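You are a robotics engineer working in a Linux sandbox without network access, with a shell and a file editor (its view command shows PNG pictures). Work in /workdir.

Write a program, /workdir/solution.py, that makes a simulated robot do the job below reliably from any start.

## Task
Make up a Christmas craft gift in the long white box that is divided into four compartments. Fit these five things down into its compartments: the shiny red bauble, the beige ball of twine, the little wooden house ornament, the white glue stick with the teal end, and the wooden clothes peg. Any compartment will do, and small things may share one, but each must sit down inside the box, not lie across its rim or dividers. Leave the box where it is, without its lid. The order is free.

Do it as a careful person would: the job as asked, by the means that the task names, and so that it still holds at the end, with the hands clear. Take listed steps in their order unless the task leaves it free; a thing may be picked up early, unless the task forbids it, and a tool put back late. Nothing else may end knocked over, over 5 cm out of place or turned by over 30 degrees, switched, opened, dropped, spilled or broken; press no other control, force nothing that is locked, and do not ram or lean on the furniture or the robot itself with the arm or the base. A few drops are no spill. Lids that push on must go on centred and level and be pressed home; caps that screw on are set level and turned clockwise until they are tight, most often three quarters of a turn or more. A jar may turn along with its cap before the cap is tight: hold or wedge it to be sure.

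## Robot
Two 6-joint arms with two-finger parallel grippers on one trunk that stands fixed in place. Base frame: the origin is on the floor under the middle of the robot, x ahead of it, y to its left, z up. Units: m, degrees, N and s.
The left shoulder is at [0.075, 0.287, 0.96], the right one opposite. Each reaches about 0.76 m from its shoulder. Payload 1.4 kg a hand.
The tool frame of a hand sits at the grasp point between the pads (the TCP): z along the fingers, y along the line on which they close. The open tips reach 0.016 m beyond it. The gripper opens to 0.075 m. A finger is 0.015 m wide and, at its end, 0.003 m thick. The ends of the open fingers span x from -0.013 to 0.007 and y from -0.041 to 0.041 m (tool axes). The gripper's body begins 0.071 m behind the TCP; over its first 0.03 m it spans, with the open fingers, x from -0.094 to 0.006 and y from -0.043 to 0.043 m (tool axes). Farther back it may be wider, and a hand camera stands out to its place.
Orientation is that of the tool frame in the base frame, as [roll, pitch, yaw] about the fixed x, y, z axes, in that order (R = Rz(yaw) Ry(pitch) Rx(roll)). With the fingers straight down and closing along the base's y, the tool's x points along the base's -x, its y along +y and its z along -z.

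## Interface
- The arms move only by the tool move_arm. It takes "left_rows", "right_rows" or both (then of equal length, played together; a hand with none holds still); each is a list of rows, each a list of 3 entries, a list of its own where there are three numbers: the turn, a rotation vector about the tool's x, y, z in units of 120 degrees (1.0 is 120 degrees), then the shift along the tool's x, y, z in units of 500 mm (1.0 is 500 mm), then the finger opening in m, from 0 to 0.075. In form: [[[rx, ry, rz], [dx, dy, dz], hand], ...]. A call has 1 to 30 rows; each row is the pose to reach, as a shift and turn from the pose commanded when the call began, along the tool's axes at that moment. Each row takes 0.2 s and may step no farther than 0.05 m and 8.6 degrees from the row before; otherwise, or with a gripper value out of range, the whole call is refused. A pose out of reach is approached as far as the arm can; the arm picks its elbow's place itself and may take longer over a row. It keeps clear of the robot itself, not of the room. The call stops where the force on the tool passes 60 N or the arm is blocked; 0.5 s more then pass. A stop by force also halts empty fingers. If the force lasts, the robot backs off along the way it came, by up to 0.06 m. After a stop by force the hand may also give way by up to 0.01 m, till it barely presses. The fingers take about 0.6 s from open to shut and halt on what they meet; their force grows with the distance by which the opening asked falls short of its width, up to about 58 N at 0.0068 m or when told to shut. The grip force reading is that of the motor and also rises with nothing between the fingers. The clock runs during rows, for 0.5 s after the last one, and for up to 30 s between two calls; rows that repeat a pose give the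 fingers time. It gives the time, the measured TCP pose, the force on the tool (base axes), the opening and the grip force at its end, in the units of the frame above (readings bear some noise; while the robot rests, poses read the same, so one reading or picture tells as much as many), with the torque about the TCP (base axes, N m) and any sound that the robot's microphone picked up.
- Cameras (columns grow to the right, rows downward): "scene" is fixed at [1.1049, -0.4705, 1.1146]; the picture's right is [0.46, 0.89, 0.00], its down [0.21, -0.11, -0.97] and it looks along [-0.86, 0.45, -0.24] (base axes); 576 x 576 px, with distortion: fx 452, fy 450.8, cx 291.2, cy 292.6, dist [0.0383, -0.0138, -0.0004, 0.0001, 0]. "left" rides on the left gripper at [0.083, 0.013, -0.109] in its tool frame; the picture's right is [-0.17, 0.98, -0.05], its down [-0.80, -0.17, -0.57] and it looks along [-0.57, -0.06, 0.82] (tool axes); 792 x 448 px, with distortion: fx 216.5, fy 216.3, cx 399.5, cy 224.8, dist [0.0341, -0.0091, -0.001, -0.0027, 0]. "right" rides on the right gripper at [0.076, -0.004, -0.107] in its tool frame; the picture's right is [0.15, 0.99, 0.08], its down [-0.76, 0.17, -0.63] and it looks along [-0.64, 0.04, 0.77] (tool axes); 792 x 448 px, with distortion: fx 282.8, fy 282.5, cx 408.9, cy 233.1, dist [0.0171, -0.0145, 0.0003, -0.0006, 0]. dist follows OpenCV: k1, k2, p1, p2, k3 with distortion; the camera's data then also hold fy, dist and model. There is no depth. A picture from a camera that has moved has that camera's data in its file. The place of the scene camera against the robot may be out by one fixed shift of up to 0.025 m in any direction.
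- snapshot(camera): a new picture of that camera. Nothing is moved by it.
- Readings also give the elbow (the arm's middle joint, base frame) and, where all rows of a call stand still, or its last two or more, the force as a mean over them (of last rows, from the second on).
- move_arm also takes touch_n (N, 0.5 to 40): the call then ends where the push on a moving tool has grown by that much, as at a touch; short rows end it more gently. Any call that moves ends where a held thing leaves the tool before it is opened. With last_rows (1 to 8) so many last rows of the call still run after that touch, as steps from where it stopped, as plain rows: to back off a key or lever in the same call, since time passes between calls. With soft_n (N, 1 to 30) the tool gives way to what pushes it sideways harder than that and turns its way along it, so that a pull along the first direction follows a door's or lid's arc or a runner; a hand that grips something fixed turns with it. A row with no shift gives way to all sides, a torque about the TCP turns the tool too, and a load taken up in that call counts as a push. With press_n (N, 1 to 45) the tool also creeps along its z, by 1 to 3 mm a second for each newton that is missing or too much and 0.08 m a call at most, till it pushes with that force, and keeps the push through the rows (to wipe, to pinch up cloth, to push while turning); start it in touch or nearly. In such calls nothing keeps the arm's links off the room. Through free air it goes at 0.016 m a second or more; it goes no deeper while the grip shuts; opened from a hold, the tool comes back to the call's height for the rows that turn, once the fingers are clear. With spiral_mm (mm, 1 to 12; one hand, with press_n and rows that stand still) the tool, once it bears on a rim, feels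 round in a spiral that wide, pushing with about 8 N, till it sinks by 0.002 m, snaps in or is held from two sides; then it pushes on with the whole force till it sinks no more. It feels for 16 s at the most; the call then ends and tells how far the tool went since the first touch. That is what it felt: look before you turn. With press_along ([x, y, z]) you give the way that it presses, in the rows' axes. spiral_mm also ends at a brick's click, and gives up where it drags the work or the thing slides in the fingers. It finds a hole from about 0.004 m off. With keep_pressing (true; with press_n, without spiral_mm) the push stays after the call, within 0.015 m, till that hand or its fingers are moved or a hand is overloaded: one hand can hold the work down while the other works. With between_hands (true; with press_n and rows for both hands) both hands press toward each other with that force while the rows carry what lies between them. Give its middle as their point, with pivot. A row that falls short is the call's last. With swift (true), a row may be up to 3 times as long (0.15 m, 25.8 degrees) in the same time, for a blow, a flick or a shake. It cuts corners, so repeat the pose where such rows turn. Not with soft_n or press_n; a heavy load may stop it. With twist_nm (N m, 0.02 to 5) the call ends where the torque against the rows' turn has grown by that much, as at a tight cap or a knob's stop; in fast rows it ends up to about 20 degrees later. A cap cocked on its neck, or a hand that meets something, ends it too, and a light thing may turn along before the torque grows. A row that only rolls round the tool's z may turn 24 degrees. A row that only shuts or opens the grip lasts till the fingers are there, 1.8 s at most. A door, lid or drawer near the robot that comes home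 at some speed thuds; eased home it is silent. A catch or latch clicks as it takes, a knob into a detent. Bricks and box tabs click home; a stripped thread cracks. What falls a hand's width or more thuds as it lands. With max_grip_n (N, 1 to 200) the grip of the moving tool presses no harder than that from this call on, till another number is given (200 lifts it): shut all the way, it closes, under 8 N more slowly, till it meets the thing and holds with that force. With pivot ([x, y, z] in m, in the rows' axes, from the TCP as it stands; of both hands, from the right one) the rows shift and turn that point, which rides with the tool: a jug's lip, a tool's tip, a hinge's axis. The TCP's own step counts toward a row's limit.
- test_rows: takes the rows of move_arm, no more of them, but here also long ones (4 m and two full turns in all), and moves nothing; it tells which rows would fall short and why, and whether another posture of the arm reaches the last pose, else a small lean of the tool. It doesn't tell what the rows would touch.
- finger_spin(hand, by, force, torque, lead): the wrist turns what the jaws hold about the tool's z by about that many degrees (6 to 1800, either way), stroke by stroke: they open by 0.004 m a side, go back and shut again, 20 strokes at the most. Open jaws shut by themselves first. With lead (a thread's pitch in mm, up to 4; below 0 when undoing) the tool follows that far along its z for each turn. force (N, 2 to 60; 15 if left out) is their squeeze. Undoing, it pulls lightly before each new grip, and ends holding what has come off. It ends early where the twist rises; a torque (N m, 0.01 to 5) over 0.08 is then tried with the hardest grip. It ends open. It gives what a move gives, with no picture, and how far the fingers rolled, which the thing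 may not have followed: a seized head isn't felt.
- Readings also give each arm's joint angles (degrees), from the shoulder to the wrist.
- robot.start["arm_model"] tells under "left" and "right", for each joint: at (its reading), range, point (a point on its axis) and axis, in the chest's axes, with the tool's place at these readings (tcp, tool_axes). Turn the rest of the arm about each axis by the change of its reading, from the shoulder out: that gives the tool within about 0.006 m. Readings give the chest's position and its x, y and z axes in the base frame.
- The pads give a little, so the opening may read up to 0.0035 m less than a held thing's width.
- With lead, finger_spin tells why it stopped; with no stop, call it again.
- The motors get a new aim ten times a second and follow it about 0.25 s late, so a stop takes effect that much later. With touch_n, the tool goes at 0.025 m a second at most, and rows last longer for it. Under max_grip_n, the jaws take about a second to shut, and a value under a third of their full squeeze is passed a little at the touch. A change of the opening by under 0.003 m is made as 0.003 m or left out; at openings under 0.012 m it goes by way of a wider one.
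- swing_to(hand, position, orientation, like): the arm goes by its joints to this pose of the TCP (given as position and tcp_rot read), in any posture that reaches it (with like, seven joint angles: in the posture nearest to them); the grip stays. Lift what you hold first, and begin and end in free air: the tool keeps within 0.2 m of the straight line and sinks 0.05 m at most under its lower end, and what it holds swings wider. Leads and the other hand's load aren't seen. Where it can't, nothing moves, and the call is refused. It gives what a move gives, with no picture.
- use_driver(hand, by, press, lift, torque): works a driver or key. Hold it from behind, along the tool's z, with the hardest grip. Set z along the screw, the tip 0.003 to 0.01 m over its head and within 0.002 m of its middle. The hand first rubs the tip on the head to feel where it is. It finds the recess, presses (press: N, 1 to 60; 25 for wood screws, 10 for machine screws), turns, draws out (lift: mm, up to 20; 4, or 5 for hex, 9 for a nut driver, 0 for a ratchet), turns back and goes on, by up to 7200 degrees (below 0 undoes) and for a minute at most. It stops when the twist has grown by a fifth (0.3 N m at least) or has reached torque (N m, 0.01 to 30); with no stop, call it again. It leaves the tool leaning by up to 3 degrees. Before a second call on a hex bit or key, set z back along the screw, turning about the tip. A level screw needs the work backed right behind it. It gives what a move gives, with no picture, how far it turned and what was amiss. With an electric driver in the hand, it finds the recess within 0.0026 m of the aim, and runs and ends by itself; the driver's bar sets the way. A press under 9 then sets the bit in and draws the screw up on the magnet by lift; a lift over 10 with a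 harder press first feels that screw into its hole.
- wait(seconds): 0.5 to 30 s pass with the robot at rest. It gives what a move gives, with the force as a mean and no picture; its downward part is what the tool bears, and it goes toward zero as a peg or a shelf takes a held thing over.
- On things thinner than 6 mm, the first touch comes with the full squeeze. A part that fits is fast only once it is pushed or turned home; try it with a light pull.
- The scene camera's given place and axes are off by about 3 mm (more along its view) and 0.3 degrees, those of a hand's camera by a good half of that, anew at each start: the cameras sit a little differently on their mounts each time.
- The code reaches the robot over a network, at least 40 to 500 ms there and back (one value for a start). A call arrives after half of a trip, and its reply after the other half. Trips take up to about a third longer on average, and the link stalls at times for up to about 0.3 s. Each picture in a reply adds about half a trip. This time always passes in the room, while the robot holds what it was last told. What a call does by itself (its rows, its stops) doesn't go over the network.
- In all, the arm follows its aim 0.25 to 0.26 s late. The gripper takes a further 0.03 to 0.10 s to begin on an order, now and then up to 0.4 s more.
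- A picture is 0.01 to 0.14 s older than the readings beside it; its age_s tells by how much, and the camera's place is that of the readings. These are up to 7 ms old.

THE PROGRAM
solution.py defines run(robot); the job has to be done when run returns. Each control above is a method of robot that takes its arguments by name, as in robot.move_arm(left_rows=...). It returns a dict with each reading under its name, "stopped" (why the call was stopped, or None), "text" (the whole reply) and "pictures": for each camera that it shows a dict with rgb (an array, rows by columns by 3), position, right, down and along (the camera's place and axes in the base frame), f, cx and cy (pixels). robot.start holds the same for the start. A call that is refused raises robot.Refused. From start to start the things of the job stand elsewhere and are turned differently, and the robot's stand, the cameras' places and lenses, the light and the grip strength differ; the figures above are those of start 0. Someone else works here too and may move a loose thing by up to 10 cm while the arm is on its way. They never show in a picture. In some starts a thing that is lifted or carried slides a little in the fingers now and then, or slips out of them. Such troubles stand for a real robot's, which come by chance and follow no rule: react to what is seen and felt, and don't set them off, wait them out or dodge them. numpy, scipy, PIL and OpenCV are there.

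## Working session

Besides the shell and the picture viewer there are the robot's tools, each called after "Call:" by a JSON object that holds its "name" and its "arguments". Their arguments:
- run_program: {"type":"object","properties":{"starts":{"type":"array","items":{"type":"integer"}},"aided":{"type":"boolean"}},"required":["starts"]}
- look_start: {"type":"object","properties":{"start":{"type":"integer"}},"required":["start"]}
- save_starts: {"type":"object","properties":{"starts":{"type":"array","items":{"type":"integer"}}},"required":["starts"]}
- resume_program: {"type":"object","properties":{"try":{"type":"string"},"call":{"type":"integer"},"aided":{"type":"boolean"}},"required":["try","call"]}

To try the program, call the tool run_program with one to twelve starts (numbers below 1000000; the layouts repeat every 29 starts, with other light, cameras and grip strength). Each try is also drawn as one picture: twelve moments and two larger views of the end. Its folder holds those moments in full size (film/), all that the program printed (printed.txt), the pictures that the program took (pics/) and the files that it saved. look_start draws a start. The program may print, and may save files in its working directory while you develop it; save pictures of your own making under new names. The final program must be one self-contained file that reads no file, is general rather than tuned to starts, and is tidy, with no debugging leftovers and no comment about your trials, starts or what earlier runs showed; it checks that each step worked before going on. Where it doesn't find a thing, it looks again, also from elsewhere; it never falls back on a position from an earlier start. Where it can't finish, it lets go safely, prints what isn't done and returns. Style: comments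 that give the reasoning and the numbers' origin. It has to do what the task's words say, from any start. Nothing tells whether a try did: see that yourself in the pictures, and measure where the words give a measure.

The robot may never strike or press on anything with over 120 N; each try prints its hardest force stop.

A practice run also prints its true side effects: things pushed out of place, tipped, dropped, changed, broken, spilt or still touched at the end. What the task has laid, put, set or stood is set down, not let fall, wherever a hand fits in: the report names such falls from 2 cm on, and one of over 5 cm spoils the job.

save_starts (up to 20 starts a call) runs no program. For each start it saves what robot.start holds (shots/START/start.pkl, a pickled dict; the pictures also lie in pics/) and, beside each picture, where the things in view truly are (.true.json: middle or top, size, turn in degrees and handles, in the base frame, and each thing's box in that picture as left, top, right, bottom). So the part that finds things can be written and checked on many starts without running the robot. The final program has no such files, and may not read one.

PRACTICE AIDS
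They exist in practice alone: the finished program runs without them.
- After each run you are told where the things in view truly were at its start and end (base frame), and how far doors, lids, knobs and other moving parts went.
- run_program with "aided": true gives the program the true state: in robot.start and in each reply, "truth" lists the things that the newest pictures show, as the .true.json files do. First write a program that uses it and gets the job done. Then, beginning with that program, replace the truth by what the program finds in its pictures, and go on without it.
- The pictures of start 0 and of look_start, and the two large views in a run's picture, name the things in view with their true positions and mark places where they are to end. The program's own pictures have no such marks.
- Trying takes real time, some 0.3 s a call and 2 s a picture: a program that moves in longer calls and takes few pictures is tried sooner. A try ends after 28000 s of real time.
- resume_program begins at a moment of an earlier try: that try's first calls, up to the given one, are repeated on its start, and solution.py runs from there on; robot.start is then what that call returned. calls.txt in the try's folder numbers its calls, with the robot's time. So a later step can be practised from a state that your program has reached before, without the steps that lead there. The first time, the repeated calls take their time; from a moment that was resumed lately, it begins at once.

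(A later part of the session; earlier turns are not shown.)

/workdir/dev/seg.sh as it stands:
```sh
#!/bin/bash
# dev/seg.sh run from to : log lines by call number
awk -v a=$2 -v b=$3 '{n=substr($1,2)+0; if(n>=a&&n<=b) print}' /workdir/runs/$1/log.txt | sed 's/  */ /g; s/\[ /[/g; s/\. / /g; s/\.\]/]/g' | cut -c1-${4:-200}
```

Call:
{"name": "run_program", "arguments": {"starts": [1,2,3,4,5,6,7,11], "aided": true}}

```text
start 1: the program ran to its end; ended at 491 s after 285 calls; force stops 0; side effects: none; picture: runs/011_start1/film.png
truly, at the start (base frame, m): boxed bauble middle [0.481, -0.17, 0.797], turned -88.0 degrees; divided bauble box middle [0.449, 0.119, 0.799], turned -97.0 degrees; ball of twine middle [0.442, 0.364, 0.795], turned -64.0 degrees; wooden house ornament middle [0.622, 0.165, 0.812], turned -134.0 degrees; glue stick middle [0.625, -0.168, 0.778], turned -94.0 degrees; clothes peg middle [0.483, -0.095, 0.771], turned -166.0 degrees
truly, at the end (base frame, m): boxed bauble middle [0.46, 0.155, 0.793], turned -92.0 degrees; divided bauble box middle [0.45, 0.118, 0.799], turned -98.0 degrees; ball of twine middle [0.462, 0.217, 0.799], turned -145.0 degrees; wooden house ornament middle [0.456, 0.014, 0.816], turned -118.0 degrees; glue stick middle [0.435, 0.079, 0.782], turned -106.0 degrees; clothes peg middle [0.464, 0.097, 0.775], turned 161.0 degrees
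truly, parts that move: left table drawer slides from 0 (shut) to 320 (open) mm: 0 at the start, 0 to 0 on the way, 0 at the end; right table drawer slides from 0 (shut) to 320 (open) mm: 0 at the start, 0 to 0 on the way, 0 at the end; green fold-out ornament cover turns from 0 (shut) to 355 (open) degrees: -0 at the start, -0 to -0 on the way, -0 at the end; brown fold-out ornament cover turns from 0 (shut) to 355 (open) degrees: 354.7 at the start, 354.7 to 354.7 on the way, 354.7 at the end
All five things sit in the box's compartments.

start 2: the program ran to its end; ended at 488 s after 267 calls; force stops 0; side effects: none; picture: runs/011_start2/film.png
truly, at the start (base frame, m): boxed bauble middle [0.433, -0.257, 0.79], turned -97.0 degrees; divided bauble box middle [0.537, -0.044, 0.791], turned -166.0 degrees; ball of twine middle [0.429, 0.22, 0.788], turned -5.0 degrees; wooden house ornament middle [0.585, 0.241, 0.804], turned 20.0 degrees; glue stick middle [0.56, -0.288, 0.77], turned -86.0 degrees; clothes peg middle [0.388, -0.2, 0.763], turned 89.0 degrees
truly, at the end (base frame, m): boxed bauble middle [0.568, -0.05, 0.782], turned 40.0 degrees; divided bauble box middle [0.542, -0.044, 0.791], turned -166.0 degrees; ball of twine middle [0.637, -0.017, 0.792], turned -26.0 degrees; wooden house ornament middle [0.431, -0.058, 0.808], turned -47.0 degrees; glue stick middle [0.506, -0.051, 0.775], turned 14.0 degrees; clothes peg middle [0.458, -0.054, 0.767], turned -73.0 degrees
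truly, parts that move: left table drawer slides from 0 (shut) to 320 (open) mm: 0 at the start, 0 to 0 on the way, 0 at the end; right table drawer slides from 0 (shut) to 320 (open) mm: 0 at the start, 0 to 0 on the way, 0 at the end; green fold-out ornament cover turns from 0 (shut) to 355 (open) degrees: -0 at the start, -0 to -0 on the way, -0 at the end; brown fold-out ornament cover turns from 0 (shut) to 355 (open) degrees: 354.7 at the start, 354.7 to 354.7 on the way, 354.7 at the end
The ball of twine: it is not where it was.
All five things sit in the box's compartments.

start 3: the program ran to its end; ended at 438 s after 220 calls; force stops 0; side effects: none; picture: runs/011_start3/film.png
truly, at the start (base frame, m): boxed bauble middle [0.485, -0.189, 0.798], turned -85.0 degrees; divided bauble box middle [0.528, 0.12, 0.8], turned 174.0 degrees; ball of twine middle [0.451, 0.367, 0.797], turned 117.0 degrees; wooden house ornament middle [0.538, 0.379, 0.813], turned 115.0 degrees; glue stick middle [0.634, -0.189, 0.78], turned -96.0 degrees; clothes peg middle [0.386, -0.028, 0.772], turned 77.0 degrees; right table drawer middle [0.596, -0.196, 0.66], slid to 0.0 (shut 0.0, open 0.32); green fold-out ornament cover middle [0.685, -0.174, 0.769], turned to -0.0 degrees (shut 0.0, open 355.0); small green fold-out paper ornament middle [0.697, -0.194, 0.768], turned -91.0 degrees
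truly, at the end (base frame, m): boxed bauble middle [0.433, 0.12, 0.79], turned 114.0 degrees; divided bauble box middle [0.531, 0.121, 0.8], turned 174.0 degrees; ball of twine middle [0.564, 0.117, 0.801], turned 26.0 degrees; wooden house ornament middle [0.636, 0.113, 0.817], turned 111.0 degrees; glue stick middle [0.616, -0.281, 0.779], turned 78.0 degrees
truly, parts that move: right table drawer slides from 0 (shut) to 320 (open) mm: 0 at the start, 0 to 0 on the way, 0 at the end; green fold-out ornament cover turns from 0 (shut) to 355 (open) degrees: -0 at the start, -0 to -0 on the way, -0 at the end; left table drawer slides from 0 (shut) to 320 (open) mm: 0 at the start, 0 to 0 on the way, 0 at the end; brown fold-out ornament cover turns from 0 (shut) to 355 (open) degrees: 354.7 at the start, 354.7 to 354.7 on the way, 354.7 at the end
Not done: the glue stick is not in the box.

start 4: the program ran to its end; ended at 690 s after 316 calls; force stops 0; side effects: none; picture: runs/011_start4/film.png
truly, at the start (base frame, m): boxed bauble middle [0.409, -0.315, 0.787], turned -95.0 degrees; divided bauble box middle [0.463, 0.001, 0.788], turned 40.0 degrees; ball of twine middle [0.501, 0.243, 0.785], turned 22.0 degrees; wooden house ornament middle [0.678, 0.022, 0.801], turned 37.0 degrees; glue stick middle [0.553, -0.352, 0.768], turned -87.0 degrees; clothes peg middle [0.375, -0.179, 0.76], turned -102.0 degrees
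truly, at the end (base frame, m): boxed bauble middle [0.484, 0.002, 0.8], turned -98.0 degrees; divided bauble box middle [0.459, -0.005, 0.788], turned 39.0 degrees; ball of twine middle [0.536, 0.058, 0.789], turned 74.0 degrees; wooden house ornament middle [0.449, -0.029, 0.805], turned 148.0 degrees; glue stick middle [0.385, -0.065, 0.772], turned -141.0 degrees; clothes peg middle [0.415, -0.023, 0.764], turned 124.0 degrees
truly, parts that move: left table drawer slides from 0 (shut) to 320 (open) mm: 0 at the start, 0 to 0 on the way, 0 at the end; green fold-out ornament cover turns from 0 (shut) to 355 (open) degrees: -0 at the start, -0 to -0 on the way, -0 at the end; right table drawer slides from 0 (shut) to 320 (open) mm: 0 at the start, 0 to 0 on the way, 0 at the end; brown fold-out ornament cover turns from 0 (shut) to 355 (open) degrees: 354.7 at the start, 354.7 to 354.7 on the way, 354.7 at the end
The red bauble: it is not where it was.
The ball of twine: it is not where it was.
All five things sit in the box's compartments.

start 5: the program ran to its end; ended at 1601 s after 628 calls; force stops 0; side effects: bauble box was pushed out of place; bauble box is still touched; picture: runs/011_start5/film.png
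truly, at the start (base frame, m): boxed bauble middle [0.378, -0.33, 0.791], turned -97.0 degrees; divided bauble box middle [0.476, -0.086, 0.793], turned 8.0 degrees; ball of twine middle [0.397, 0.159, 0.79], turned 134.0 degrees; wooden house ornament middle [0.578, 0.118, 0.806], turned 150.0 degrees; glue stick middle [0.522, -0.362, 0.772], turned -100.0 degrees; clothes peg middle [0.32, -0.238, 0.765], turned -173.0 degrees; green fold-out ornament cover middle [0.611, -0.35, 0.762], turned to -0.0 degrees (shut 0.0, open 355.0); small green fold-out paper ornament middle [0.604, -0.372, 0.761], turned -148.0 degrees; right table drawer middle [0.485, -0.359, 0.654], slid to 0.0 (shut 0.0, open 0.32)
truly, at the end (base frame, m): divided bauble box middle [0.26, -0.513, 1.006], turned 90.0 degrees; ball of twine middle [0.397, 0.159, 0.79], turned 134.0 degrees; wooden house ornament middle [0.591, 0.13, 0.806], turned 136.0 degrees; glue stick middle [0.246, -0.466, 0.99], turned -90.0 degrees
truly, parts that move: green fold-out ornament cover turns from 0 (shut) to 355 (open) degrees: -0 at the start, -0 to -0 on the way, -0 at the end; right table drawer slides from 0 (shut) to 320 (open) mm: 0 at the start, 0 to 0 on the way, 0 at the end; left table drawer slides from 0 (shut) to 320 (open) mm: 0 at the start, 0 to 0 on the way, 0 at the end
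The red bauble: the box is not where it was.
The red bauble: it is not where it was.
The red bauble: the box is not where it was.
The red bauble: it is not where it was.
The ball of twine: it is not where it was.
The ball of twine: it is not where it was.
The wooden house: the box is not where it was.
The wooden house: the box is not where it was.
The wooden house: the box is not where it was.
The wooden house: the box is not where it was.
The wooden house: something is in the hand's way.
The wooden house: the box is not where it was.
Not done: the red bauble is not in the box.
Not done: the ball of twine is not in the box.
Not done: the wooden house is not in the box.

start 6: the program ran to its end; ended at 533 s after 331 calls; force stops 0; side effects: none; picture: runs/011_start6/film.png
truly, at the start (base frame, m): boxed bauble middle [0.466, -0.275, 0.787], turned -93.0 degrees; divided bauble box middle [0.643, -0.037, 0.789], turned 37.0 degrees; ball of twine middle [0.457, 0.188, 0.786], turned -7.0 degrees; wooden house ornament middle [0.504, 0.274, 0.802], turned -80.0 degrees; glue stick middle [0.614, -0.307, 0.768], turned -91.0 degrees; clothes peg middle [0.389, -0.181, 0.76], turned 81.0 degrees
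truly, at the end (base frame, m): boxed bauble middle [0.671, -0.024, 0.786], turned 23.0 degrees; divided bauble box middle [0.649, -0.034, 0.789], turned 32.0 degrees; ball of twine middle [0.611, -0.041, 0.79], turned -47.0 degrees; wooden house ornament middle [0.641, -0.09, 0.806], turned -126.0 degrees; glue stick middle [0.559, -0.081, 0.772], turned 24.0 degrees; clothes peg middle [0.587, -0.089, 0.764], turned -66.0 degrees
truly, parts that move: left table drawer slides from 0 (shut) to 320 (open) mm: 0 at the start, 0 to 0 on the way, 0 at the end; green fold-out ornament cover turns from 0 (shut) to 355 (open) degrees: -0 at the start, -0 to -0 on the way, -0 at the end; right table drawer slides from 0 (shut) to 320 (open) mm: 0 at the start, 0 to 0 on the way, 0 at the end; brown fold-out ornament cover turns from 0 (shut) to 355 (open) degrees: 354.7 at the start, 354.7 to 354.7 on the way, 354.7 at the end
The glue stick: it slipped out of the fingers.
All five things sit in the box's compartments.

start 7: the program ran to its end; ended at 490 s after 314 calls; force stops 0; side effects: none; picture: runs/011_start7/film.png
truly, at the start (base frame, m): boxed bauble middle [0.465, -0.239, 0.791], turned -91.0 degrees; divided bauble box middle [0.623, -0.029, 0.793], turned 177.0 degrees; ball of twine middle [0.524, 0.231, 0.79], turned 107.0 degrees; wooden house ornament middle [0.632, 0.231, 0.806], turned 7.0 degrees; glue stick middle [0.598, -0.269, 0.772], turned -91.0 degrees; clothes peg middle [0.394, -0.054, 0.765], turned -100.0 degrees
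truly, at the end (base frame, m): boxed bauble middle [0.647, -0.031, 0.793], turned 171.0 degrees; divided bauble box middle [0.621, -0.034, 0.793], turned 177.0 degrees; ball of twine middle [0.585, -0.058, 0.794], turned 173.0 degrees; wooden house ornament middle [0.59, 0.002, 0.81], turned 10.0 degrees; glue stick middle [0.521, -0.029, 0.776], turned 5.0 degrees; clothes peg middle [0.542, -0.038, 0.769], turned -85.0 degrees
truly, parts that move: left table drawer slides from 0 (shut) to 320 (open) mm: 0 at the start, 0 to 0 on the way, 0 at the end; right table drawer slides from 0 (shut) to 320 (open) mm: 0 at the start, 0 to 0 on the way, 0 at the end; green fold-out ornament cover turns from 0 (shut) to 355 (open) degrees: -0 at the start, -0 to -0 on the way, -0 at the end; brown fold-out ornament cover turns from 0 (shut) to 355 (open) degrees: 354.7 at the start, 354.7 to 354.7 on the way, 354.7 at the end
The ball of twine: it did not go down into its compartment.
All five things sit in the box's compartments.

start 11: the program ran to its end; ended at 1483 s after 928 calls; force stops 0; side effects: none; picture: runs/011_start11/film.png
truly, at the start (base frame, m): boxed bauble middle [0.433, -0.267, 0.785], turned -92.0 degrees; divided bauble box middle [0.608, -0.039, 0.786], turned 123.0 degrees; ball of twine middle [0.395, 0.195, 0.783], turned 160.0 degrees; wooden house ornament middle [0.557, 0.217, 0.8], turned 52.0 degrees; glue stick middle [0.56, -0.279, 0.766], turned -80.0 degrees; clothes peg middle [0.411, -0.113, 0.759], turned 0.0 degrees
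truly, at the end (base frame, m): boxed bauble middle [0.43, -0.266, 0.786], turned -63.0 degrees; divided bauble box middle [0.61, -0.039, 0.786], turned 125.0 degrees; ball of twine middle [0.603, -0.003, 0.787], turned 83.0 degrees; wooden house ornament middle [0.54, 0.044, 0.804], turned 65.0 degrees; glue stick middle [0.629, -0.061, 0.77], turned -43.0 degrees; clothes peg middle [0.548, 0.019, 0.763], turned 30.0 degrees
truly, parts that move: left table drawer slides from 0 (shut) to 320 (open) mm: 0 at the start, 0 to 0 on the way, 0 at the end; right table drawer slides from 0 (shut) to 320 (open) mm: 0 at the start, 0 to 0 on the way, 0 at the end; green fold-out ornament cover turns from 0 (shut) to 355 (open) degrees: -0 at the start, -0 to -0 on the way, -0 at the end; brown fold-out ornament cover turns from 0 (shut) to 355 (open) degrees: 354.6 at the start, 354.6 to 354.6 on the way, 354.6 at the end
The clothes peg: something is in the hand's way.
The red bauble: it could not be lined up with its compartment.
The red bauble: it could not be lined up with its compartment.
The red bauble: it could not be lined up with its compartment.
The red bauble: something is in the hand's way.
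The red bauble: it could not be lined up with its compartment.
The red bauble: it could not be lined up with its compartment.
Not done: the red bauble is not in the box.
```

```bash
cd /workdir; grep -h END runs/011*/log.txt; dev/seg.sh 011_start5 14 135 200 | grep -v 'PLAN\| pic [0-9]* [rl]' | awk '!/ mv /||($1~/\[(8[0-9]|9[0-9]|10[0-9])/)' | tail -62
```

```text
[285 491s] END real 1043s cpu 220s pics 51
[928 1483s] END real 2292s cpu 374s pics 213
[267 488s] END real 985s cpu 193s pics 57
[220 438s] END real 821s cpu 126s pics 42
[316 690s] END real 1370s cpu 360s pics 72
[628 1600s] END real 3196s cpu 771s pics 152
[331 533s] END real 1064s cpu 206s pics 60
[314 490s] END real 988s cpu 183s pics 44
[60 136s] grip 0.0 gap 24.2 15.8 at [2.5 -275.7 14.6]
[61 136s] in hand pic 61 1.09 seen 0.55 moved [-0.9 0.1 -3.2] [-0.1 1.3 -0 ]
[65 144s] lower (0.022,) miss [-0.9 -1.9 -1.7]
[67 145s] in hand pic 67 1.23 seen 0.56 moved [0.2 0.1 -0.4] [-0 0.4 -0.1]
[67 145s] box in pic 67 True 0.51 seen 0.90 [473.5 -85.7 763.2] 8.2
[67 145s] revise 0s R2 risk 0.5 pick tilt 1 cant -0 lean 1 sk[0 0] grasp [-1 0.1 3.4] place tilt 5 cant 2 lean 5 spot [35.2 -1.9 20.5] rpy[2 -4 -92] room 11 -0
[68 146s] lower (0.022,) miss [1.6 -0.5 4.6]
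[77 155s] lower () miss [-0.5 0.2 -0.9]
[78 157s] grip 32.2 gap 30.0 0.0 at [35.4 -0.2 23.2]
[80 161s] mv r at [33.5 -1.3 126.6] err [0.3 -0.4 -5.1] F [0.6, 0.3, -1.2] gap 30.0 trim [1.4 -0.7 -0.4] j3 36
[81 165s] mv r at [37.5 -3.1 180.7] err [1.8 -0.9 0.7] F [-2.6, -1.6, -2.0] gap 30.0 trim [1.4 -0.7 -0.4] j3 26
[82 165s] box in pic 82 False 0.00 seen 0.54 [473.5 -85.7 763.2] 8.2
[82 165s] find glue stick [82] (0.042, 0.75) -> 0.07 [35.7 -2.2 21.4] rpy[2 -4 -91] 0s
[83 170s] mv r at [35.3 -2.8 173.7] err [-0.4 -0.6 -6.3] F [-0.6, -0.7, -1.6] gap 30.4 trim [1.4 -0.7 -0.4] j3 31
[84 170s] box in pic 84 False -0.01 seen 0.57 [473.5 -85.7 763.2] 8.2
[84 170s] find glue stick [84] (0.042, 0.75) -> 0.34 [35.7 -2.2 21.4] rpy[2 -4 -91] 1s
[85 178s] mv r at [35.8 -2.5 172.1] err [0.1 -0.4 -7.9] F [9.3, 4.0, 0.2] gap 30.4 trim [1.4 -0.7 -0.4] j3 25
[86 178s] box in pic 86 False -0.01 seen 0.89 [473.5 -85.7 763.2] 8.2
[86 178s] find glue stick [86] (0.042, 0.75) -> 0.50 [35.7 -2.2 21.4] rpy[2 -4 -91] 1s
[86 178s] find glue stick [82, 84, 86] (0.168,) -> 0.19 [35.7 -2.2 21.4] rpy[2 -4 -91] 4s
[87 188s] mv r at [-277.5 -357 254.8] err [0.2 1.2 -2 ] F [5.0, -3.3, 1.3] gap 30.8 trim [1.4 -0.7 -0.4] j3 88
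[88 190s] mv l at [-95 352.2 256.8] err [-1.1 -0.6 0 ] F [-3.3, 1.7, -2.2] gap 74.9 trim [0 0 0] j3 86
[90 192s] mv l at [34.5 322.9 237.8] err [1.3 -1.4 1 ] F [-10.1, 1.2, -5.4] gap 74.9 trim [0 0 0] j3 52
[92 195s] mv l at [-42 149.5 234.8] err [18.3 -16.6 -2 ] F [-0.7, 1.6, -2.1] gap 74.9 trim [0 0 0] j3 47
[93 195s] box in pic 93 False 0.01 seen 0.96 [473.5 -85.7 763.3] 8.2
[93 195s] box in pic 91 False 0.00 seen 1.00 [473.5 -85.7 763.3] 8.2
[93 195s] box in pic 89 False 0.01 seen 0.81 [473.5 -85.7 763.3] 8.2
[93 195s] find_box False 23s
[94 224s] mv l at [-141.6 593.1 256.8] err [-1.5 1.2 0.1] F [4.7, 2.0, 3.0] gap 74.9 trim [0 0 0] j3 91
[95 227s] mv r at [-164.3 -141.2 254.9] err [1.3 0.9 -1.9] F [-2.7, 0.1, -1.7] gap 31.6 trim [1.4 -0.7 -0.4] j3 81
[97 229s] mv r at [-35.3 -151.5 234.1] err [0.2 -0.7 -2.6] F [-12.8, -1.4, -6.8] gap 31.6 trim [1.4 -0.7 -0.4] j3 47
[99 231s] mv r at [-77.9 28.3 230.9] err [2.5 0.7 -5.8] F [-2.2, -1.9, -2.1] gap 31.6 trim [1.4 -0.7 -0.4] j3 51
[100 231s] box in pic 100 False -0.01 seen 0.91 [473.6 -85.8 763.4] 8.2
[100 231s] box in pic 98 False 0.01 seen 0.94 [473.6 -85.8 763.4] 8.2
[100 231s] box in pic 96 False -0.00 seen 0.70 [473.6 -85.8 763.4] 8.2
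[100 231s] find_box False 22s
[101 259s] mv r at [-274.3 -359.6 253.9] err [3.5 -1.6 -2.8] F [5.5, -2.9, 1.6] gap 32.0 trim [1.4 -0.7 -0.4] j3 87
[102 261s] mv l at [19.2 508.3 236.4] err [-0.3 0 -0.2] F [0.8, 1.7, -0.3] gap 74.9 trim [0 0 0] j3 71
[104 264s] mv l at [108.8 293.5 218.3] err [-0.7 0.3 1.7] F [1.6, -0.1, 1.0] gap 74.9 trim [0 0 0] j3 49
[106 268s] mv l at [3.2 115.9 217.3] err [0.1 -0.7 0.7] F [-1.2, 0.8, 0.6] gap 74.9 trim [0 0 0] j3 33
[107 268s] box in pic 107 False 0.00 seen 0.99 [473.6 -85.8 763.4] 8.2
[107 268s] box in pic 105 False -0.01 seen 0.40 [473.6 -85.8 763.4] 8.2
[107 268s] box in pic 103 False -0.00 seen 0.34 [473.6 -85.8 763.4] 8.2
[107 268s] find_box False 21s
[108 295s] mv l at [-143.3 591.6 255.7] err [-3.1 -0.4 -0.9] F [3.9, 2.9, 2.8] gap 74.9 trim [0 0 0] j3 91
[109 297s] mv r at [-99.9 -321.9 234.4] err [1 1.2 -2.2] F [-9.7, 2.7, -6.8] gap 32.8 trim [1.4 -0.7 -0.4] j3 64
[114 304s] box in pic 114 False 0.00 seen 0.56 [473.6 -85.8 763.4] 8.2
[114 304s] box in pic 112 False 0.00 seen 0.42 [473.6 -85.8 763.4] 8.2
[114 304s] box in pic 110 False 0.01 seen 0.63 [473.6 -85.8 763.4] 8.2
[114 304s] find_box False 22s
[121 340s] box in pic 121 False -0.02 seen 0.71 [473.6 -85.9 763.5] 8.2
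[121 340s] box in pic 119 False 0.01 seen 0.59 [473.6 -85.9 763.5] 8.2
[121 340s] box in pic 117 None -0.03 seen 0.18 [473.6 -85.9 763.5] 8.2
[121 340s] find_box False 21s
[128 376s] box in pic 128 False 0.01 seen 0.89 [473.6 -85.8 763.6] 8.2
[128 376s] box in pic 126 False 0.02 seen 0.90 [473.6 -85.8 763.6] 8.2
[128 376s] box in pic 124 False -0.01 seen 0.77 [473.6 -85.8 763.6] 8.2
[128 376s] find_box False 22s
[131 416s] box in pic 131 False 0.02 seen 0.40 [473.6 -85.8 763.6] 8.2
[131 416s] find red bauble [131] (0.02,) -> 1.09 [-128.9 -196.4 20.9] rpy[0 -10 -103] 1s
[131 416s] find red bauble [131] (0.02,) -> 1.11 [-127.8 -198 20.6] rpy[0 -10 -108] 1s
[131 416s] revise 2s L1 risk 1.0 pick tilt 48 cant -9 lean 47 sk[-0 -0] grasp [-3.4 0 7.9] place tilt 13 cant 1 lean 13 spot [-34.4 12.3 31.5] rpy[-21 19 -72] room 4 2
```

View /workdir/runs/011_start5/film.png

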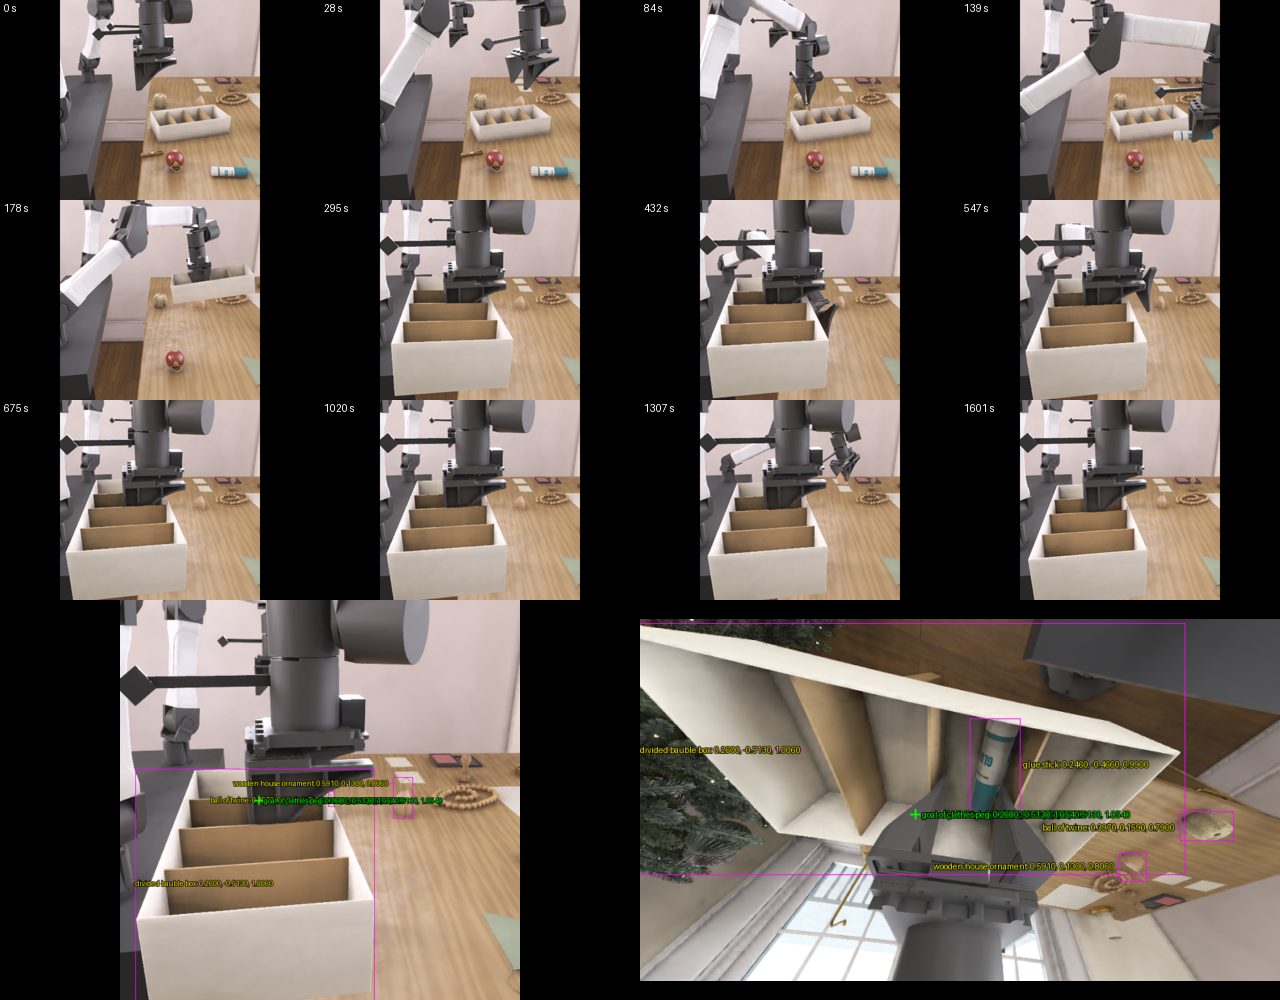

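```bash
cd /workdir && grep -n PRINT runs/011_start11/log.txt | head -3; n=$(grep -m1 PRINT runs/011_start11/log.txt | sed 's/\[\([0-9]*\) .*/\1/'); dev/seg.sh 011_start11 $((n-9)) $n 210 | grep -v PLAN; echo ......;  n=$(grep PRINT runs/011_start11/log.txt | sed -n '2s/\[\([0-9]*\) .*/\1/p'); dev/seg.sh 011_start11 $((n-42)) $n 230 | grep -v 'PLAN\| mv \| pic [0-9]* [lr]'
```

```text
64:[34 101s] PRINT The clothes peg: something is in the hand's way.
476:[284 549s] PRINT The red bauble: it could not be lined up with its compartment.
671:[399 715s] PRINT The red bauble: it could not be lined up with its compartment.
[25 87s] mv r at [-51.4 -211.3 18.2] err [0.1 -0.9 0.3] F [-0.1, 0.2, 1.5] gap 32.8 trim [-0 0.2 0.2] j3 105
[25 87s] lower () miss [0.7 0.6 -0.4]
[26 90s] grip 0.0 gap 11.2 19.9 at [-51.7 -211.3 18.2]
[27 90s] pic 27 right tilt 12 cant -0 lean 12
[27 90s] in hand pic 27 1.22 seen 0.64 moved [-4.5 -0.6 0.2] [1.8 2.2 0.7]
[28 93s] mv r at [-51.7 -212.7 132.1] err [0 -1.4 -2.1] F [-0.6, -0.1, -3.1] gap 11.2 trim [0.2 0.4 -0.1] j3 93
[29 96s] mv r at [-21.5 -28.5 136.7] err [-0.7 0.5 1.2] F [-2.2, -0.7, -0.3] gap 11.2 trim [0.2 0.4 -0.1] j3 30
[30 97s] mv r at [-21.9 -28 122.3] err [-0.7 0.7 5.1] F [8.6, 4.9, 1.6] gap 11.2 trim [0.2 0.4 -0.1] j3 33
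[31 98s] mv r at [-21 -31.8 87.6] err [-0.2 -2.9 -10.1] F [-5.6, -3.5, -2.0] gap 11.2 trim [0.1 0 -3.7] j3 40
[31 98s] lower (0.022,) miss [2.7 1.3 10.3]
[32 99s] mv r at [-20.1 -28 101.8] err [0.7 1 4.2] F [-0.5, -0.3, -1.3] gap 11.2 trim [1.2 0.6 3.5] j3 37
[33 100s] mv r at [-20.5 -30.8 90.3] err [0.3 -1.9 -7.4] F [9.6, 5.7, -0.5] gap 11.2 trim [0.7 0.6 0.6] j3 39
[34 101s] mv r at [-20.3 -26.2 107.2] err [0.5 2.7 9.5] F [-0.5, 0.4, -0.1] gap 11.2 trim [1.3 1.1 5.9] j3 36
[34 101s] PRINT The clothes peg: something is in the hand's way.
......
[242 490s] in hand pic 242 0.83 seen 0.64 moved [2.7 0.2 -3.7] [0.4 -0.5 -0.2]
[244 492s] in hand pic 244 0.81 seen 0.65 moved [-0.5 -0.1 0.2] [0 -1.1 0.2]
[246 494s] in hand pic 246 0.70 seen 0.64 moved [0.4 -0 -0.6] [-0.2 1 -0.7]
[246 494s] box in pic 246 True 0.55 seen 0.31 [600.5 -39.1 761.7] -55.3
[246 494s] box in pic 244 True 0.49 seen 0.61 [600.6 -39.1 761.7] -55.3
[246 494s] box in pic 242 True 0.55 seen 0.34 [600.5 -39.1 761.7] -55.3
[246 494s] revise 0s R3 risk 1.1 pick tilt 13 cant -5 lean 12 sk[0 -5] grasp [-6.8 -0.1 0.5] place tilt 41 cant 17 lean 37 spot [103.5 23.2 38.2] rpy[4 23 -112] room 2 -0
[249 499s] lower (0.022,) miss [0.4 2.3 4.6]
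[251 500s] in hand pic 251 0.82 seen 0.67 moved [-2.1 -0.1 3.6] [0.2 -0.9 1.4]
[251 500s] box in pic 251 False 0.03 seen 0.29 [600.5 -39.1 761.7] -55.3
[254 507s] in hand pic 254 0.84 seen 0.62 moved [2.3 0.2 -3.4] [-0.6 -0.8 0.2]
[256 509s] in hand pic 256 0.77 seen 0.62 moved [-0.7 -0.1 0.4] [-0 0.4 0.8]
[258 511s] in hand pic 258 0.70 seen 0.62 moved [0.4 0 -0.4] [-0.4 0.4 0.5]
[258 511s] box in pic 258 True 0.53 seen 0.34 [600.3 -39 761.7] -55.3
[258 511s] box in pic 256 True 0.49 seen 0.61 [600.3 -39.1 761.7] -55.3
[258 511s] box in pic 254 True 0.58 seen 0.34 [600.3 -39.1 761.7] -55.3
[258 511s] revise 1s R3 risk 1.1 pick tilt 12 cant -6 lean 11 sk[0 -0] grasp [-6.9 -0 0.8] place tilt 39 cant 14 lean 37 spot [105.3 12.9 37.1] rpy[5 22 -116] room 1 1
[262 519s] lower (0.022,) miss [1.9 0.1 7 ]
[265 521s] in hand pic 265 0.81 seen 0.65 moved [-1.7 -0.1 2.8] [-0.3 -3.3 -0.5]
[265 521s] box in pic 265 False -0.03 seen 0.29 [600.3 -39.1 761.7] -55.3
[268 527s] in hand pic 268 0.80 seen 0.62 moved [2.1 0.2 -2.9] [0.2 2.3 0.2]
[270 529s] in hand pic 270 0.72 seen 0.64 moved [-0.6 -0.1 0.5] [-0.6 0 0.4]
[272 531s] in hand pic 272 0.65 seen 0.62 moved [0.3 0.1 -0.6] [-0.8 -2.5 0.5]
[272 531s] box in pic 272 True 0.59 seen 0.36 [600.2 -39.1 761.8] -55.3
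[272 531s] box in pic 270 True 0.49 seen 0.61 [600.2 -39.1 761.7] -55.3
[272 531s] box in pic 268 True 0.55 seen 0.35 [600.2 -39.1 761.8] -55.3
[272 531s] revise 1s R3 risk 1.2 pick tilt 10 cant -8 lean 7 sk[-0 -3] grasp [-6.9 0.1 0.6] place tilt 41 cant 15 lean 38 spot [103 23.3 40 ] rpy[6 28 -112] room 2 0
[276 539s] lower (0.022,) miss [0.2 -0 5.5]
[277 539s] in hand pic 277 0.90 seen 0.65 moved [-2.6 -0.4 4.4] [-0.3 3.6 0.1]
[277 539s] box in pic 277 False -0.08 seen 0.29 [600.2 -39.1 761.8] -55.3
[280 545s] in hand pic 280 0.78 seen 0.62 moved [2.9 0.4 -4.3] [-0.3 1.3 0.2]
[282 547s] in hand pic 282 0.68 seen 0.62 moved [-0.5 -0 0.4] [0.7 0.5 -0.3]
[284 549s] in hand pic 284 0.64 seen 0.62 moved [0.1 -0 -0.4] [-0.2 -3.6 0.4]
[284 549s] box in pic 284 True 0.55 seen 0.32 [600.2 -39.1 761.8] -55.3
[284 549s] box in pic 282 True 0.49 seen 0.63 [600.3 -39.2 761.7] -55.3
[284 549s] box in pic 280 True 0.55 seen 0.34 [600.2 -39.2 761.7] -55.3
[284 549s] revise 1s R3 risk 1.1 pick tilt 12 cant -8 lean 9 sk[-16 -4] grasp [-7 0.1 0.7] place tilt 39 cant 14 lean 37 spot [105.1 14 36.9] rpy[4 25 -116] room 1 0
[284 549s] PRINT The red bauble: it could not be lined up with its compartment.
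```

```bash
cd /workdir && dev/seg.sh 011_start3 0 45 150 | grep 'find\|box in'; echo; grep -h "ODD" runs/011*/log.txt | sed 's/  */ /g' | cut -c1-330 | head -8
```

```text
[7 11s] box in pic 5 True 0.53 seen 0.94 [519.5 115.5 772.7] -6.2
[7 11s] box in pic 3 True 0.51 seen 0.76 [519.4 115.6 772.8] -6.0
[7 11s] find_box True 7s
[14 31s] box in pic 14 True 0.50 seen 0.83 [523.3 118.3 772.5] -5.6
[14 31s] box in pic 12 True 0.49 seen 0.89 [521.9 116.8 773.5] -6.0
[14 31s] box in pic 10 True 0.45 seen 0.78 [522.4 117.1 773 ] -6.1
[14 31s] find wooden house [7, 5, 3, 14, 12, 10] () -> 0.82 [-16.5 256.3 26.5] rpy[-0 0 92] 23s
[14 31s] find ball of twine [7, 5, 3, 14, 12, 10] () -> 0.99 [-102.3 237 27.5] rpy[-0 -0 5] 3s
[14 31s] find red bauble [7, 5, 3, 14, 12, 10] () -> 0.99 [-14.2 -289.3 27 ] rpy[-0 -10 -79] 7s
[14 31s] find glue stick [7, 5, 3, 14, 12, 10] () -> 0.49 None 7s
[14 31s] find clothes peg [7, 5, 3, 14, 12, 10] () -> 1.05 [-125.3 -161.5 4 ] rpy[0 0 82] 13s
[21 76s] box in pic 21 True 0.53 seen 0.42 [522.1 117.2 773.9] -6.3
[21 76s] box in pic 19 True 0.51 seen 0.45 [522.1 117.1 773.8] -6.3
[21 76s] box in pic 17 True 0.46 seen 0.67 [522.4 117.1 773.6] -6.3
[28 91s] box in pic 28 True 0.54 seen 0.94 [522 116.7 774.2] -6.2
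[28 91s] box in pic 26 True 0.47 seen 0.32 [522.6 117.4 773.5] -6.1
[28 91s] box in pic 24 None 0.34 seen 0.08 [522.6 117.4 773.5] -6.1
[28 91s] find glue stick [21, 19, 17, 28, 26, 24] () -> 0.46 None 7s
[35 113s] box in pic 35 True 0.50 seen 0.93 [522.7 117.7 773.7] -6.1
[35 113s] box in pic 33 True 0.48 seen 0.90 [522 117.8 774.3] -6.1
[35 113s] box in pic 31 True 0.46 seen 0.70 [522 117.8 774.1] -6.1
[42 126s] box in pic 42 True 0.51 seen 0.48 [522.1 117.7 774 ] -6.1
[42 126s] box in pic 40 True 0.42 seen 0.37 [522 117.7 774 ] -6.1
[42 126s] box in pic 38 None 0.00 seen 0.00 [522 117.7 774 ] -6.1
[42 126s] find glue stick [35, 33, 31, 42, 40, 38] () -> 0.31 None 7s
[45 157s] box in pic 45 None 0.02 seen 0.03 [522 117.7 774 ] -6.1
[45 157s] find clothes peg [45] (0.02,) -> 1.10 [-125.8 -163.5 4 ] rpy[0 0 83] 0s
[45 157s] find clothes peg [45] (0.02,) -> 1.10 [-125.8 -163.5 4 ] rpy[0 0 83] 0s

[118 303s] ODD {'heard': 'thud'}
[71 159s] ODD {'stopped': 'stopped in row 7 (right hand): the held thing left the tool; the commanded pose is now the measured one', 'stopped in row 7 (right hand)': 'the held thing left the tool; the commanded pose is now the measured one'}
```

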